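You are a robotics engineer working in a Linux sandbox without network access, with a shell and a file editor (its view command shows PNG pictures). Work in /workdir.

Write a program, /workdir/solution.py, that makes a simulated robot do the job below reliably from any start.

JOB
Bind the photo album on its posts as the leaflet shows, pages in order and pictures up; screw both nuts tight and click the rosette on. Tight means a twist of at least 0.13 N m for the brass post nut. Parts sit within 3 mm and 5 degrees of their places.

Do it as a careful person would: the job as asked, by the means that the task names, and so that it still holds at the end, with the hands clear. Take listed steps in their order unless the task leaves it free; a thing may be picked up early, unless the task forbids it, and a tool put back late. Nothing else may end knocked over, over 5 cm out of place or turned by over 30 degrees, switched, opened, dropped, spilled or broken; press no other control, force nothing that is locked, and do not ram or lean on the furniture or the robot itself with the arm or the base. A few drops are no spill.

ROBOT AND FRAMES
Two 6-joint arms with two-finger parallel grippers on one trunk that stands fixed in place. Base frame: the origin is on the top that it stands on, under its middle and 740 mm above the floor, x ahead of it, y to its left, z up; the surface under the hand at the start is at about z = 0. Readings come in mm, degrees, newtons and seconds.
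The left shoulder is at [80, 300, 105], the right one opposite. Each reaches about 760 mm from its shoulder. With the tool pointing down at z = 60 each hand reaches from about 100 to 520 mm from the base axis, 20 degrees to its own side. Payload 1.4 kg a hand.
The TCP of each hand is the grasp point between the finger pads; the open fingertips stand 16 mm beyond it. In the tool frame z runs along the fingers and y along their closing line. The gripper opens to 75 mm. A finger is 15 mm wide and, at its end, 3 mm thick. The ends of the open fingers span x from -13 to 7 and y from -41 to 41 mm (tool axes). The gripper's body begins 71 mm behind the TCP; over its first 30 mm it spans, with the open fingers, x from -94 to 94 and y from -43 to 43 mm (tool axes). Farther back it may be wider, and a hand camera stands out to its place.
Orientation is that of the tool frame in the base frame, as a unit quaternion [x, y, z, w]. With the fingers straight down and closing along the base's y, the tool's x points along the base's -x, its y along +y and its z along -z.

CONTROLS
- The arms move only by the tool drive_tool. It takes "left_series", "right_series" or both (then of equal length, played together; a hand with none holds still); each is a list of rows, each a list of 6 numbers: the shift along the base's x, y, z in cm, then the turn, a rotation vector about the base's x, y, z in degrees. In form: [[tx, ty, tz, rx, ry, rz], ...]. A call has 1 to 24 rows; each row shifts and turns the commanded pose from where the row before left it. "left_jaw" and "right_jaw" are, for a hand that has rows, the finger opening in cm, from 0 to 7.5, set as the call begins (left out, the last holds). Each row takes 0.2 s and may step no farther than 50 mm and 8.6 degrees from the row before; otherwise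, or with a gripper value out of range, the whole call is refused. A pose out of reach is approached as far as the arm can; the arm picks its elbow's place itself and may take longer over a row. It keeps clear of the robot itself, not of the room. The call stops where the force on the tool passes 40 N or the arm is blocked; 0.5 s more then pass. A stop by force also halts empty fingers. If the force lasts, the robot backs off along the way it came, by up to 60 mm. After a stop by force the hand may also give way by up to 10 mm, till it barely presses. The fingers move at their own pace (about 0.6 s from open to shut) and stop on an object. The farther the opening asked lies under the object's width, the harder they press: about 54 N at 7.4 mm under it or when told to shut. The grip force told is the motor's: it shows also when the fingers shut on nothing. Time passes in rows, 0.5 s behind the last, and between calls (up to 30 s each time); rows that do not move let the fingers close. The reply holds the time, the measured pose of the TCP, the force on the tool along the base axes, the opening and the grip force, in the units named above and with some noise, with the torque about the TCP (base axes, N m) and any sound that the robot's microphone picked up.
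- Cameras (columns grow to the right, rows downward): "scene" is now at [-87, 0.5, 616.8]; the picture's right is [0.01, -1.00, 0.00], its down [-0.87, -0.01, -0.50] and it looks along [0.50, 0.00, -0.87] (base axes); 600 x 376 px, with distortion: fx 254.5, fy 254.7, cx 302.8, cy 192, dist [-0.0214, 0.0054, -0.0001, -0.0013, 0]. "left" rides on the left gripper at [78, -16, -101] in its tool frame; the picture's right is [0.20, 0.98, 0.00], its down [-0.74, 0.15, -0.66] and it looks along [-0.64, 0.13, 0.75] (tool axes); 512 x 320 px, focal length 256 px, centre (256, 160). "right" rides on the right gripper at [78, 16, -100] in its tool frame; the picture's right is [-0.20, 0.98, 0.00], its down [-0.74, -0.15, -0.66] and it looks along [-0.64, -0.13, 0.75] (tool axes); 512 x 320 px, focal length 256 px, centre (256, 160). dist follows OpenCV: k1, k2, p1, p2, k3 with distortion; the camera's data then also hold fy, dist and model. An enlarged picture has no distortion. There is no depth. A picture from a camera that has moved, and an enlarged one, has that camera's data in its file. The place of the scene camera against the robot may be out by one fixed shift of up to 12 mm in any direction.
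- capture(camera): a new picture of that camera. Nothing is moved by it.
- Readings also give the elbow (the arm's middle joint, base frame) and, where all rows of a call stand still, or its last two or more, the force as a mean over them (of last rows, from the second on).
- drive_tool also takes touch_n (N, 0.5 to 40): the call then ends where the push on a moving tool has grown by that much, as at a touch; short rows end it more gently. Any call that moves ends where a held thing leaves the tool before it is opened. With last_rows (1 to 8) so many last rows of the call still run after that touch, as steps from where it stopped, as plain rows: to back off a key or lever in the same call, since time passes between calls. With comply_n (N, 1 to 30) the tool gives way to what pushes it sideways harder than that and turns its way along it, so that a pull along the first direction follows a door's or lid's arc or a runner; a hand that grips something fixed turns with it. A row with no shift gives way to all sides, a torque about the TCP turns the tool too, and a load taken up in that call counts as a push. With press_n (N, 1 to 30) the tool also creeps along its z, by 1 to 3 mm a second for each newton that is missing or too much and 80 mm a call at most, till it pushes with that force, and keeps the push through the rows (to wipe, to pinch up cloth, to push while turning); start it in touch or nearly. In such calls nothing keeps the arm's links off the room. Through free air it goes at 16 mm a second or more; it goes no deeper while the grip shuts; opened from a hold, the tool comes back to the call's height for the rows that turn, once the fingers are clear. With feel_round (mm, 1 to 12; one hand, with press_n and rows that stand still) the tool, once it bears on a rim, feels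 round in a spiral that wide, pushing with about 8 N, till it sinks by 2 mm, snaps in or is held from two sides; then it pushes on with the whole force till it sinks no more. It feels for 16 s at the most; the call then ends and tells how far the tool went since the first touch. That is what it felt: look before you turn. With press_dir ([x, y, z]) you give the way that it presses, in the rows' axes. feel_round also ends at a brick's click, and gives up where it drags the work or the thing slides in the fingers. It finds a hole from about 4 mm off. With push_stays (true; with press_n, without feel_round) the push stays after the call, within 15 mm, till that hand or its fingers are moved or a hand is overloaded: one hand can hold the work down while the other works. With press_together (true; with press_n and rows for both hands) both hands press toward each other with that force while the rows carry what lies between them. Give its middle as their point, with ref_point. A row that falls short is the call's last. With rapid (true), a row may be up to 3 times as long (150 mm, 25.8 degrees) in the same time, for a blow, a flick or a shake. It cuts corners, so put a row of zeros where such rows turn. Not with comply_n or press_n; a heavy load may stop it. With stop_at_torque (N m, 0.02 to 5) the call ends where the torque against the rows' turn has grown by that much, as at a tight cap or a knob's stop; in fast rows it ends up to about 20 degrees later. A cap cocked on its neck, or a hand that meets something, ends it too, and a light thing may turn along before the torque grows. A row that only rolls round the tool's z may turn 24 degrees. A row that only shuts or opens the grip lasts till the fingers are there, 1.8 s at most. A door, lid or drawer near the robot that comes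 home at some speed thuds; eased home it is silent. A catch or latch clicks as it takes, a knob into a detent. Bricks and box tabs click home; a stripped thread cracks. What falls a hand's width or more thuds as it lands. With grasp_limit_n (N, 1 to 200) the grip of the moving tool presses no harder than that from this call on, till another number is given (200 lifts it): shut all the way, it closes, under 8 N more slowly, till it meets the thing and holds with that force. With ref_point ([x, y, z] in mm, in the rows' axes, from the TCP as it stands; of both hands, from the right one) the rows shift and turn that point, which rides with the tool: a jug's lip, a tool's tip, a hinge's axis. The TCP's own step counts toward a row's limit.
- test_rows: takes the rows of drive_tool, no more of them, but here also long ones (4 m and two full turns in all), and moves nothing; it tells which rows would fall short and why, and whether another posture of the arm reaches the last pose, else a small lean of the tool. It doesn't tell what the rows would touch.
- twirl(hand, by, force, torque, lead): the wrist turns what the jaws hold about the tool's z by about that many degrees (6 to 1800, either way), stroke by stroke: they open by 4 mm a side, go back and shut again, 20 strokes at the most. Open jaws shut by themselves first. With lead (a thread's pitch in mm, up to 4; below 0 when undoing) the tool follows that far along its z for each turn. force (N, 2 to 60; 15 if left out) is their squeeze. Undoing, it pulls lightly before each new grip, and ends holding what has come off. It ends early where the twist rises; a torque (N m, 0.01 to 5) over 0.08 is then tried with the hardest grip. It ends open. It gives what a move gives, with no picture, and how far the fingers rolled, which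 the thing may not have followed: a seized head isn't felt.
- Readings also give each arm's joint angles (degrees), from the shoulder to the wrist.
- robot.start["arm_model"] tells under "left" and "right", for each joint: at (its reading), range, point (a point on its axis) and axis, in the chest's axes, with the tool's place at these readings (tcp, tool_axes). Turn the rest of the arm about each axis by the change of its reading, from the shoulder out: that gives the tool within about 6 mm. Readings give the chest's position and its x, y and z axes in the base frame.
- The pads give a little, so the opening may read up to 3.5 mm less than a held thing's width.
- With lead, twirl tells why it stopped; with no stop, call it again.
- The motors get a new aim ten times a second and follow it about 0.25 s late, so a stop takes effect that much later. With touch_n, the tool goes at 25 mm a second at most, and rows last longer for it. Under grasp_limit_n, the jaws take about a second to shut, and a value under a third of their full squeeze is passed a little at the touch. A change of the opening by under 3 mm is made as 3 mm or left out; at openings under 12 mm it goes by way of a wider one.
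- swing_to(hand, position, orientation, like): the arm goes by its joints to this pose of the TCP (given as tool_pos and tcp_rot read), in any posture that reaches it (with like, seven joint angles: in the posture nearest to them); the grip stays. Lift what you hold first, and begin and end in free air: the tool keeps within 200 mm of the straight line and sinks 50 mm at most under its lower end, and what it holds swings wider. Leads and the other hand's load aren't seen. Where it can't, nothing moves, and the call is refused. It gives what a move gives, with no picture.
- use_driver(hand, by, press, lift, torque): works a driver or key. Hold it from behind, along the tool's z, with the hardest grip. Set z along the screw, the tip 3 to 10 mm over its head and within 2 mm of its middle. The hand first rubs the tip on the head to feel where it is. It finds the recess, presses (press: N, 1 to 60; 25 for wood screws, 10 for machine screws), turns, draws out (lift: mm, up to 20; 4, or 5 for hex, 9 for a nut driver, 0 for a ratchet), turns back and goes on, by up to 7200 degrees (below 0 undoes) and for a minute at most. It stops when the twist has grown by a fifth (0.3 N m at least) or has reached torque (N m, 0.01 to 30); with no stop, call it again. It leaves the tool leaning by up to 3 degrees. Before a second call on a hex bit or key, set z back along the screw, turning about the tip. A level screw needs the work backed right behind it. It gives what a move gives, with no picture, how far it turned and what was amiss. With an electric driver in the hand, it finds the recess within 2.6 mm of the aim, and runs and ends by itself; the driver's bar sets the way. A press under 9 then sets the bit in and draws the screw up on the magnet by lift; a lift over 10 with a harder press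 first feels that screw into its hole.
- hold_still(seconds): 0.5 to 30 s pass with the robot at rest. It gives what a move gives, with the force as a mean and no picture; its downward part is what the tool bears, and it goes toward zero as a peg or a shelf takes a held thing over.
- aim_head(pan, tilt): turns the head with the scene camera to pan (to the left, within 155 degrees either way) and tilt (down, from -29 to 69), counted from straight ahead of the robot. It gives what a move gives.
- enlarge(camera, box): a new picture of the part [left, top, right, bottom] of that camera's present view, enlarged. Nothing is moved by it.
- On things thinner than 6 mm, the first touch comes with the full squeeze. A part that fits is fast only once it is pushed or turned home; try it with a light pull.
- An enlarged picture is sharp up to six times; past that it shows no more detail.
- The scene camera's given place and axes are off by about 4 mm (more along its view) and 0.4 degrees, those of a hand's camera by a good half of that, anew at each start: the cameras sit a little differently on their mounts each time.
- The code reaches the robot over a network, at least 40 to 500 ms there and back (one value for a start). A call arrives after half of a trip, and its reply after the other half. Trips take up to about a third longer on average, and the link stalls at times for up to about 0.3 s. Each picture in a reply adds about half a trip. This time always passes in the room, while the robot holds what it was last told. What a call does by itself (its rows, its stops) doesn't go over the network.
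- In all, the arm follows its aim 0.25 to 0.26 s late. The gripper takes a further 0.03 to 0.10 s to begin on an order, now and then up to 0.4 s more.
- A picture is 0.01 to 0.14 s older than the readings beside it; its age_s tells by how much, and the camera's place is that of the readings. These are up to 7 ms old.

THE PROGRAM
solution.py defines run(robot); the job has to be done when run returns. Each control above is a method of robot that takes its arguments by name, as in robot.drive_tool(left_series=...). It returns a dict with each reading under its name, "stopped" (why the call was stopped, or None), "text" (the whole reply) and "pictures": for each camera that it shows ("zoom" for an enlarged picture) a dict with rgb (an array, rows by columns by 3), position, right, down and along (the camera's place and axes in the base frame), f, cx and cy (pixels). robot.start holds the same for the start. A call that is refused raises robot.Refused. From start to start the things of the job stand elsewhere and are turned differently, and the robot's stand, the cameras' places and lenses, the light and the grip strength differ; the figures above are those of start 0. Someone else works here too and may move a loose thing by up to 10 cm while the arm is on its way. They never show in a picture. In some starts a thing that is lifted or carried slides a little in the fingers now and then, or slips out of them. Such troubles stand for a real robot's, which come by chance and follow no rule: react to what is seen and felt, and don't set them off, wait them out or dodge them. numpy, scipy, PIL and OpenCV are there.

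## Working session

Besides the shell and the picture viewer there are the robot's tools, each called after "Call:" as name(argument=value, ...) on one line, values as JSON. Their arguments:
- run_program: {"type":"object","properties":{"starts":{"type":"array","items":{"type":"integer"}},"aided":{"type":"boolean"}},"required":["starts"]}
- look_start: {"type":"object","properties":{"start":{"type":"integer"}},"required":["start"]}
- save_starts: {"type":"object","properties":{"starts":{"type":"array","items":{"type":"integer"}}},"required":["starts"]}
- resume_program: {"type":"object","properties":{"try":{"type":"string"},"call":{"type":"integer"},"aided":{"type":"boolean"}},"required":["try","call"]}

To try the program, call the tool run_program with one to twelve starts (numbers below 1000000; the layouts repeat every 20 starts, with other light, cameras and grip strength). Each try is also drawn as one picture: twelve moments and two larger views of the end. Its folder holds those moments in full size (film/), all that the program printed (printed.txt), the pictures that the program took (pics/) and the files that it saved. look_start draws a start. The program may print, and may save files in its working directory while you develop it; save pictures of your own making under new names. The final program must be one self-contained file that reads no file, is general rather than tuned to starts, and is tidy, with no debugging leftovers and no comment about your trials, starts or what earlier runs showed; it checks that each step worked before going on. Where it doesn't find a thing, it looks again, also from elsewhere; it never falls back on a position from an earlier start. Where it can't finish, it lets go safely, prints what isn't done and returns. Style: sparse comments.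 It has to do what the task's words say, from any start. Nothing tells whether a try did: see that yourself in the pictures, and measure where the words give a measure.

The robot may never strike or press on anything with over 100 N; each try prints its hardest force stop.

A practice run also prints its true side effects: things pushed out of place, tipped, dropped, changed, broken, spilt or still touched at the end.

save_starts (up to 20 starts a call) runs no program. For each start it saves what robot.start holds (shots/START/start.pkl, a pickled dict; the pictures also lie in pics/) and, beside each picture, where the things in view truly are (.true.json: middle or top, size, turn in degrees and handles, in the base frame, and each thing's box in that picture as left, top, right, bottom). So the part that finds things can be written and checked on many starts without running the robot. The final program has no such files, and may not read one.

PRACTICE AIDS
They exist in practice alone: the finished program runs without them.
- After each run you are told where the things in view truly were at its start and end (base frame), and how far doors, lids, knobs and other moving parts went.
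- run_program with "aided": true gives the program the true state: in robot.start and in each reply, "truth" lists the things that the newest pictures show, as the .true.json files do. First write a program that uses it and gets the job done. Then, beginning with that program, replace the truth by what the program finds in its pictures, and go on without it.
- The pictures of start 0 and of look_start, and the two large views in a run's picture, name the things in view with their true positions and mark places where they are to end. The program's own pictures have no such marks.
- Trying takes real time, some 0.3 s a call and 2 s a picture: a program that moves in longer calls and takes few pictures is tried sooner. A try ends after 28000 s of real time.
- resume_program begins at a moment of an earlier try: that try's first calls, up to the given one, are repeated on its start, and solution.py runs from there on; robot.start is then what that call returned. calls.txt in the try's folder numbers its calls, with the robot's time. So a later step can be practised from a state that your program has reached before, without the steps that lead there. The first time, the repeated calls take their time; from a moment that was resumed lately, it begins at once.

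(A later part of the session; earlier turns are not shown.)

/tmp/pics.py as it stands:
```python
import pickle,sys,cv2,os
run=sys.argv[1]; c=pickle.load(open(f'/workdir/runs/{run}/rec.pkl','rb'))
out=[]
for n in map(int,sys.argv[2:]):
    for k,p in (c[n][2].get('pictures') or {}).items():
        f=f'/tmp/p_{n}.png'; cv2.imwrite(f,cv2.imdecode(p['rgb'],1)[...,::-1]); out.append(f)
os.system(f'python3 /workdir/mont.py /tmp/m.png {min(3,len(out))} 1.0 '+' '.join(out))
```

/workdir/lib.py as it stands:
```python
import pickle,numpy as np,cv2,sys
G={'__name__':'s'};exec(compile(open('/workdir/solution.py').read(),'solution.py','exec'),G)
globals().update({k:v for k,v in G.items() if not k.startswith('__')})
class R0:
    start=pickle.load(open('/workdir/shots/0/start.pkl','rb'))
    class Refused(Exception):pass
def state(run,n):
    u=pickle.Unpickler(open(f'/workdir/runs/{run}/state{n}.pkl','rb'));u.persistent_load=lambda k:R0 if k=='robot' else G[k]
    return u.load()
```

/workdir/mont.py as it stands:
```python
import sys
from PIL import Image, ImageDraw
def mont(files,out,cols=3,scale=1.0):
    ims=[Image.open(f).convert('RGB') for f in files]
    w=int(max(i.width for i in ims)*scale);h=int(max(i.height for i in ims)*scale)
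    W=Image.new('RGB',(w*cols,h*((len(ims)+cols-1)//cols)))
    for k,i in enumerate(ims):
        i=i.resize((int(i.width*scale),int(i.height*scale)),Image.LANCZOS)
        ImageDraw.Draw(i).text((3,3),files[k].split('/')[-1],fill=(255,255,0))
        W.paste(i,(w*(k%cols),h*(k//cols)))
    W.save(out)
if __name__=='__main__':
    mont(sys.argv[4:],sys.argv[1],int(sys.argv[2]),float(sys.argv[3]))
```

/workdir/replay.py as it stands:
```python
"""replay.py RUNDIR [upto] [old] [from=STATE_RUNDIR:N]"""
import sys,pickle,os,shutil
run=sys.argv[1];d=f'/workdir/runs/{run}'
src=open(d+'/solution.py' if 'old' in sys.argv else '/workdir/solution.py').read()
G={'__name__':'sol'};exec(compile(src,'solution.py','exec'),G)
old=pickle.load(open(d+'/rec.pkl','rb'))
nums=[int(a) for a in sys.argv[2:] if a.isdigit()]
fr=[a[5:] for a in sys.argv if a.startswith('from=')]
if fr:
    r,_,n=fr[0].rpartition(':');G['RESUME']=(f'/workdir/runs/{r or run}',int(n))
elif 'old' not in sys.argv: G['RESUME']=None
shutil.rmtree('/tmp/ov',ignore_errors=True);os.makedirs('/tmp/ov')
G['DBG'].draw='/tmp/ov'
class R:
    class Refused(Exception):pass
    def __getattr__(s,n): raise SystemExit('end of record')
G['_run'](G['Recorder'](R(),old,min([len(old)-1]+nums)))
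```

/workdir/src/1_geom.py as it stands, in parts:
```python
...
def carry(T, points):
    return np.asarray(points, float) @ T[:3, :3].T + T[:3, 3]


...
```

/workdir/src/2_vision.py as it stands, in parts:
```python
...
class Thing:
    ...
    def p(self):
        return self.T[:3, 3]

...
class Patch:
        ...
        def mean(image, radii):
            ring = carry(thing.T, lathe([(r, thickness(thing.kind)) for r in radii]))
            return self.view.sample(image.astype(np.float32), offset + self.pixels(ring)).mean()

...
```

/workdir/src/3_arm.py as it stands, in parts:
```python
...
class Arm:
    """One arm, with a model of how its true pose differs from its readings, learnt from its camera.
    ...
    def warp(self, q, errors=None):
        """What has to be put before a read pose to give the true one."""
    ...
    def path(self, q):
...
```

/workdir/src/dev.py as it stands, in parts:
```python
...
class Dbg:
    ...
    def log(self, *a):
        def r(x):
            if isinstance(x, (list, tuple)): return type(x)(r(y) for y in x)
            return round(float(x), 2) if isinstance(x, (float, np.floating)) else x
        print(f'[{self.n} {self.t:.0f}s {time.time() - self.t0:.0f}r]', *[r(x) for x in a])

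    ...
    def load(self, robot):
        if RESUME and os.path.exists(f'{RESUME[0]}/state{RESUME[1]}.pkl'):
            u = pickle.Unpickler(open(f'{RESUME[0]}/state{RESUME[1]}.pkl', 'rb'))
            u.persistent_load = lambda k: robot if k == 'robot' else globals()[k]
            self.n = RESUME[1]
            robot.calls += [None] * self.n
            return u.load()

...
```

```bash
cd /workdir && cat > /tmp/g4.py <<'E'
import sys,glob,re; sys.path.insert(0,'/workdir')
from lib import *
np.set_printoptions(precision=1,suppress=True,linewidth=200)
out={}
for f in sorted(glob.glob('/workdir/runs/033_start*')):
    run=f.split('/')[-1]
    ns=[int(x) for x in re.findall(r'SAVED (\d+)',open(f+'/log.txt').read())]
    c=pickle.load(open(f+'/rec.pkl','rb'))
    j=state(run,ns[4]); k=state(run,ns[min(10,len(ns)-1)])
    tr=[t['centre'] for x in c[1:20] if x for t in x[2].get('truth',[]) if 'back cover' in t['name']][0]
    sh=j.back.p[:2]-tr[:2]
    out[run]=([a.errors for a in j.arms],sh)
    print(run[-2:],'shift',sh,'| L',j.arms[0].errors[12:15],'R',j.arms[1].errors[12:15],'mean',(j.arms[0].errors+j.arms[1].errors)[12:14]/2,'later',(k.arms[0].errors+k.arms[1].errors)[12:14]/2, 'q3',np.degrees([a.errors[3] for a in j.arms]))
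pickle.dump(out,open('/tmp/errs.pkl','wb'))
E
python3 /tmp/g4.py; cat /tmp/g1.py
```

```text
import sys,time;sys.path.insert(0,'/workdir')
from lib import *
import io,contextlib
job=state('016_start0',467)
P={'blue':(341,282),'yellow':(515,-108),'pink':(515,282),'green':(254,282),'orange':(428,-108),'cover':(428,282)}
sp=[(255,-108),(305,-108),(355,-108),(455,87),(505,87)]
rng=np.random.default_rng(int(sys.argv[1]))
for dx,dy in ((0,0),(-50,50),(0,50),(0,100),(0,200)):
    for a in job.arms:
        a.errors=np.zeros(27);a.errors[:6]=np.radians(rng.normal(0,float(sys.argv[2]),6))
    job.posts.T=shift(350+dx,87+dy,9);job.stack=[];job.rounds=[];job.fitted=[]
    job.board=shift(350+dx,87+dy,0)
    it=iter(sp)
    job.loose=[Thing(k,shift(dx,dy,19)@shift(*(P[k] if k in P else next(it)))) for k in LEAFLET]
    job.fixtures = [carry(job.board, block(*BOARD, (MAT,))), carry(job.board, block((-37, 37), (-84, 84), (RAILS,)))]
    for thing in job.loose:
        w = max(15, half_width(thing.kind) - 3)
        job.fixtures += [carry(thing.T, block((-w, w), (y - 4, y + 4), (0,))) for y in (-44, 44)]
    out=[];t0=time.time()
    for t in list(job.loose):
        with contextlib.redirect_stdout(io.StringIO()): arm,G,op=Stacker.plan_flat(job,t)
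        tip=carry(G,TIP)
        out.append(f"{t.kind[:2]}:{arm.side[0]},{heading(G):.0f},{180-lean(G):.0f},o{tip[:,1].mean():.0f},d{-tip[:,2].min():.1f},{op:.0f}")
        job.loose.remove(t);t.T=job.place(t.kind,job.seat_height());job.stack.append(t)
    print((dx,dy),*out,round(time.time()-t0))Traceback (most recent call last):
  File "/tmp/g4.py", line 10, in <module>
    tr=[t['centre'] for x in c[1:20] if x for t in x[2].get('truth',[]) if 'back cover' in t['name']][0]
       ~~~~~~~~~~~~~~~~~~~~~~~~~~~~~~~~~~~~~~~~~~~~~~~~~~~~~~~~~~~~~~~~~~~~~~~~~~~~~~~~~~~~~~~~~~~~~~^^^
IndexError: list index out of range
```

```bash
cd /workdir && sed -i "s/tr=\[t\['centre'\] for x in c\[1:20\] if x for t in x\[2\].get('truth',\[\]) if 'back cover' in t\['name'\]\]\[0\]/tr=[t['centre'] for x in c[1:60] if x for t in x[2].get('truth',[]) if 'back cover' in t['name']]; tr=tr[0] if tr else [np.nan]*2/" /tmp/g4.py && python3 /tmp/g4.py
```

```text
20 shift [-2.5  2.3] | L [-13.3   3.   -0.9] R [-5.4  0.4  0.1] mean [-9.3  1.7] later [-9.4  2. ] q3 [-2.6 -0.8]
23 shift [-0.2 -6.8] | L [ 3.5 -4.1  0.2] R [-4.1 -3.7 -0.5] mean [-0.3 -3.9] later [-0.1 -4.1] q3 [ 1.1 -1.1]
24 shift [-7.9  5.9] | L [-0.3  6.5  0.1] R [-15.3   3.5  -0.5] mean [-7.8  5. ] later [-7.2  4.9] q3 [ 1.6 -1.5]
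26 shift [-7.9  4.8] | L [-17.2   8.4  -1.2] R [9.8 5.  1.4] mean [-3.7  6.7] later [-6.8  7.4] q3 [-2.5  4.3]
28 shift [ 7.2 -4.7] | L [-0.5 -4.4 -1.3] R [5.6 0.2 0.6] mean [ 2.5 -2.1] later [ 3.4 -2.7] q3 [-1.3  0. ]
30 shift [-1.3 -5.1] | L [-10.6  -3.5  -0.8] R [-2.9 -1.4 -0.5] mean [-6.8 -2.4] later [-7.5 -2.8] q3 [-2.3 -1.3]
31 shift [ 3.7 -5.1] | L [-3.5 -6.3 -0.2] R [15.7 -4.4  0.5] mean [ 6.1 -5.4] later [ 8.2 -5.5] q3 [-1.1  2.7]
33 shift [8.5 4.6] | L [14.1  3.3  0.2] R [7.  6.7 0.1] mean [10.6  5. ] later [11.4  4.5] q3 [ 1.2 -0.3]
34 shift [11.2 -4. ] | L [19.2 -5.5  0.2] R [15.2 -1.7  0.6] mean [17.2 -3.6] later [18.1 -3.8] q3 [2.2 0.8]
37 shift [-4.6 -0.5] | L [ 4.  -2.2 -0.1] R [-4.3 -3.   0.1] mean [-0.1 -2.6] later [ 0.4 -2.8] q3 [ 1.4 -0.2]
38 shift [-4.6 -5.9] | L [ 0.  -7.2 -0.2] R [-9.6 -4.1 -0.8] mean [-4.8 -5.6] later [-4.8 -6.5] q3 [ 1. -1.]
39 shift [-2.7  3.3] | L [18.2  6.5 -1.1] R [-3.2  5.5 -0.2] mean [7.5 6. ] later [8.1 6. ] q3 [ 4.5 -0.2]
```

```bash
cd /workdir && cat > /tmp/g5.py <<'E'
import sys; sys.path.insert(0,'/workdir')
from lib import *
np.set_printoptions(precision=1,suppress=True,linewidth=200)
out=pickle.load(open('/tmp/errs.pkl','rb'))
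A=[Arm(R0,'left'),Arm(R0,'right')]
E=[]
for run,(es,sh) in out.items():
    r=[]
    for a,e in zip(A,es):
        a.errors=e
        r.append(carry(a.warp(a.zero),a.home[:3,3])-a.home[:3,3])
    print(run[-2:],r[0][:2]-sh,r[1][:2]-sh,np.mean(r,0)[:2]-sh); E.append(np.mean(r,0)[:2]-sh)
print(np.std(E,0),np.mean(E,0))
E
python3 /tmp/g5.py
```

```text
20 [3.2 3.4] [-3.3  0.2] [-0.1  1.8]
23 [-3.5  0.6] [-5.  -1.1] [-4.3 -0.3]
24 [-3.6  0.6] [-4.6 -0. ] [-4.1  0.3]
26 [-3.2  1.1] [-5.2 -4.1] [-4.2 -1.5]
28 [-2.6 -1.5] [-8.5 -2.5] [-5.5 -2. ]
30 [-2.5  0.5] [-3.7 -1.1] [-3.1 -0.3]
31 [-4.6 -0.7] [-4.6 -4.1] [-4.6 -2.4]
33 [-4.5  0.8] [-4.3 -2.1] [-4.4 -0.6]
34 [-4.7 -0.7] [-6.7 -2.2] [-5.7 -1.4]
37 [-1.1  1.5] [-3.6 -1.1] [-2.3  0.2]
38 [-4.5 -0.5] [-6.5 -1.6] [-5.5 -1. ]
39 [-4.   0.2] [ 1.6 -2.7] [-1.2 -1.3]
[1.7 1.1] [-3.7 -0.7]
```

```bash
cd /workdir && sed -n '1,32p' runs/033_start30/log.txt | grep -E "confirm|head|SAVED" | cut -c1-120; grep -E "refind green|grips green|astray|confirm green" runs/033_start30/log.txt | head -8 | cut -c1-150; python3 - <<'E'
import pickle
c=pickle.load(open('/workdir/runs/033_start30/rec.pkl','rb'))
print([(n,c[n][0][:3],c[n][1].get('camera')) for n in range(1,24) if c[n][0] in('capture','enlarge')])
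E
```

```text
[0 0s 0r] SAVED 0
[8 10s 7r] confirm back [350.38 281.66   6.14] 0.28 (167, 0.8) []
[11 10s 9r] confirm blue [340.95 477.08  16.37] 0.03 (218, 0.53) [1.0, 0.0]
[12 10s 9r] confirm blue [386.43 498.21  20.19] 165.5 (21, 0.06) [0.0, 0.0]
[12 10s 10r] confirm cover [423.05 472.9   22.76] -0.4 (326, 0.97) [1.0, 1.0]
[13 10s 11r] confirm green [252.66 475.95  17.91] -0.01 (122, 0.28) [1.0, 0.0]
[14 10s 11r] confirm green [204.55 427.76  19.99] -89.94 (53, 0.13) [0.0, 0.35]
[15 10s 13r] confirm orange [426.44  84.99  19.81] 0.12 (418, 1.0) [1.0, 1.0]
[16 10s 14r] confirm pink [513.99 476.06  17.95] 0.12 (361, 1.0) [1.0, 1.0]
[17 10s 15r] confirm spacer [253.62  84.99  19.28] 0.12 (218, 0.91) [1.0, 1.0]
[18 10s 15r] confirm spacer [353.67  85.07  19.5 ] 0.15 (209, 0.93) [1.0, 1.0]
[18 10s 15r] confirm spacer [303.61  85.03  19.5 ] 0.13 (212, 0.92) [1.0, 1.0]
[18 10s 15r] confirm spacer [453.84 280.61  18.54] 0.16 (187, 0.94) [1.0, 1.0]
[19 10s 16r] confirm spacer [503.6  280.49  18.76] 0.13 (184, 0.94) [1.0, 1.0]
[20 10s 17r] confirm yellow [513.21  84.91  20.1 ] 0.11 (390, 1.0) [1.0, 1.0]
[20 10s 17r] head [-0.   -0.   -1.7   0.15 -0.09 -0.  ] cast [-0.07  0.02]
[20 10s 17r] SAVED 20
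[13 10s 11r] confirm green [252.66 475.95  17.91] -0.01 (122, 0.28) [1.0, 0.0]
[14 10s 11r] confirm green [204.55 427.76  19.99] -89.94 (53, 0.13) [0.0, 0.35]
[65 68s 71r] confirm green [468.22 -34.79  24.94] -83.27 (18, 0.05) [0.0, 0.0]
[66 68s 71r] confirm green [362.67 -43.37  19.97] -91.11 (29, 0.07) [0.0, 0.0]
[67 68s 72r] confirm green [253.72 477.65  17.32] -0.03 (118, 0.27) [1.0, 0.0]
[68 68s 73r] confirm green [205.82 429.5   19.57] -90.21 (59, 0.14) [0.0, 0.4]
[69 68s 73r] confirm green [267.31 -35.94  24.3 ] -96.18 (20, 0.05) [0.0, 0.0]
[69 68s 74r] confirm green [434.74 -32.04  53.41] -83.67 (20, 0.05) [0.0, 0.0]
[(6, 'cap', 'scene'), (7, 'enl', 'scene'), (8, 'enl', 'scene'), (9, 'enl', 'scene'), (10, 'enl', 'scene'), (11, 'enl', 'scene'), (12, 'enl', 'scene'), (13, 'enl', 'scene'), (14, 'enl', 'scene'), (15, 'enl', 'scene'), (16, 'enl', 'scene'), (17, 'enl', 'scene'), (18, 'enl', 'scene'), (19, 'enl', 'scene'), (20, 'enl', 'scene'), (21, 'enl', 'scene'), (22, 'enl', 'scene'), (23, 'enl', 'scene')]
```

```bash
cd /workdir && python3 /tmp/pics.py 033_start30 6 10 13; python3 - <<'E'
import pickle,numpy as np
c=pickle.load(open('/workdir/runs/033_start30/rec.pkl','rb'))
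print({k:v for k,v in c[5][2].items() if 'left' in k and ('pos' in k or 'elbow' in k or 'joint' in k)})
E
grep -E "grips green|refind green|astray green|Trouble with" runs/033_start30/log.txt | head -8 | cut -c1-160
```

```text
{'left_tool_pos': [100.0, 526.2, 147.1], 'left_joint angles': [-80.0, -14.9, 0.0, 111.9, 66.2, 89.9, -0.2], 'left_elbow': [51.9, 253.2, 360.1]}
Trouble with the blue part: no blue part is to be seen.
[83 82s 89r] astray green [253.21 477.26  18.44] 0.12 0.14 [([254.0, 482.0, 23.0], -90.0, 0)]
[352 354s 458r] grips green left -8.39 [ 0.   -1.75 12.5 ] -90.0 0.0 75
[356 361s 462r] refind green [ 0.18  0.34 -0.11  0.05  0.22  0.03] (162, 0.7) [0.79, 1.0]
[356 361s 462r] grips green left -8.39 [ 0.   -1.75 12.5 ] -90.0 0.0 75
[359 363s 464r] refind green [-0.13 -0.15  0.22 -0.08 -0.   -0.06] (136, 0.66) [1.0]
[362 365s 466r] refind green [ 0.8   0.94 -1.4   0.1  -0.2   0.07] (77, 0.28) [0.9, 1.0]
Trouble with the green part: the green part has moved.
```

View /tmp/m.png

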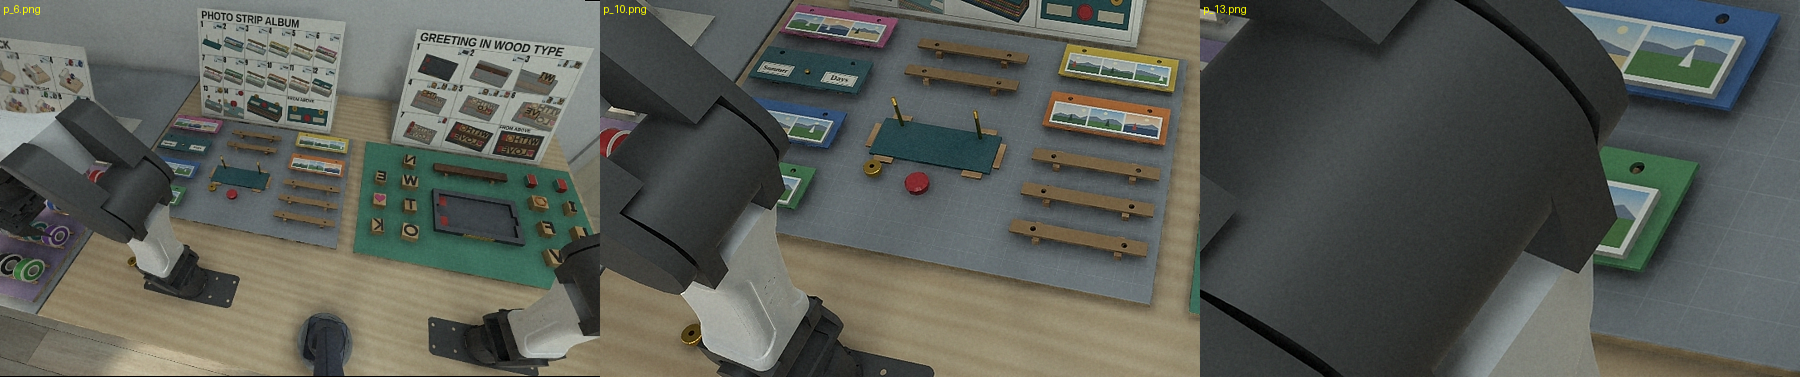

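```bash
cd /workdir && grep SAVED runs/033_start30/log.txt | awk '{printf $NF" "}'; python3 replay.py 033_start30 362 old from=:352 >/dev/null 2>&1; ls /tmp/ov; python3 mont.py /tmp/m.png 2 0.8 /tmp/ov/0358.png /tmp/ov/0361.png /tmp/ov/0362.png
```

```text
0 20 27 37 48 52 129 175 219 259 306 352 368 406 444 481 518 0355.png
0356.png
0358.png
0359.png
0361.png
0362.png
```

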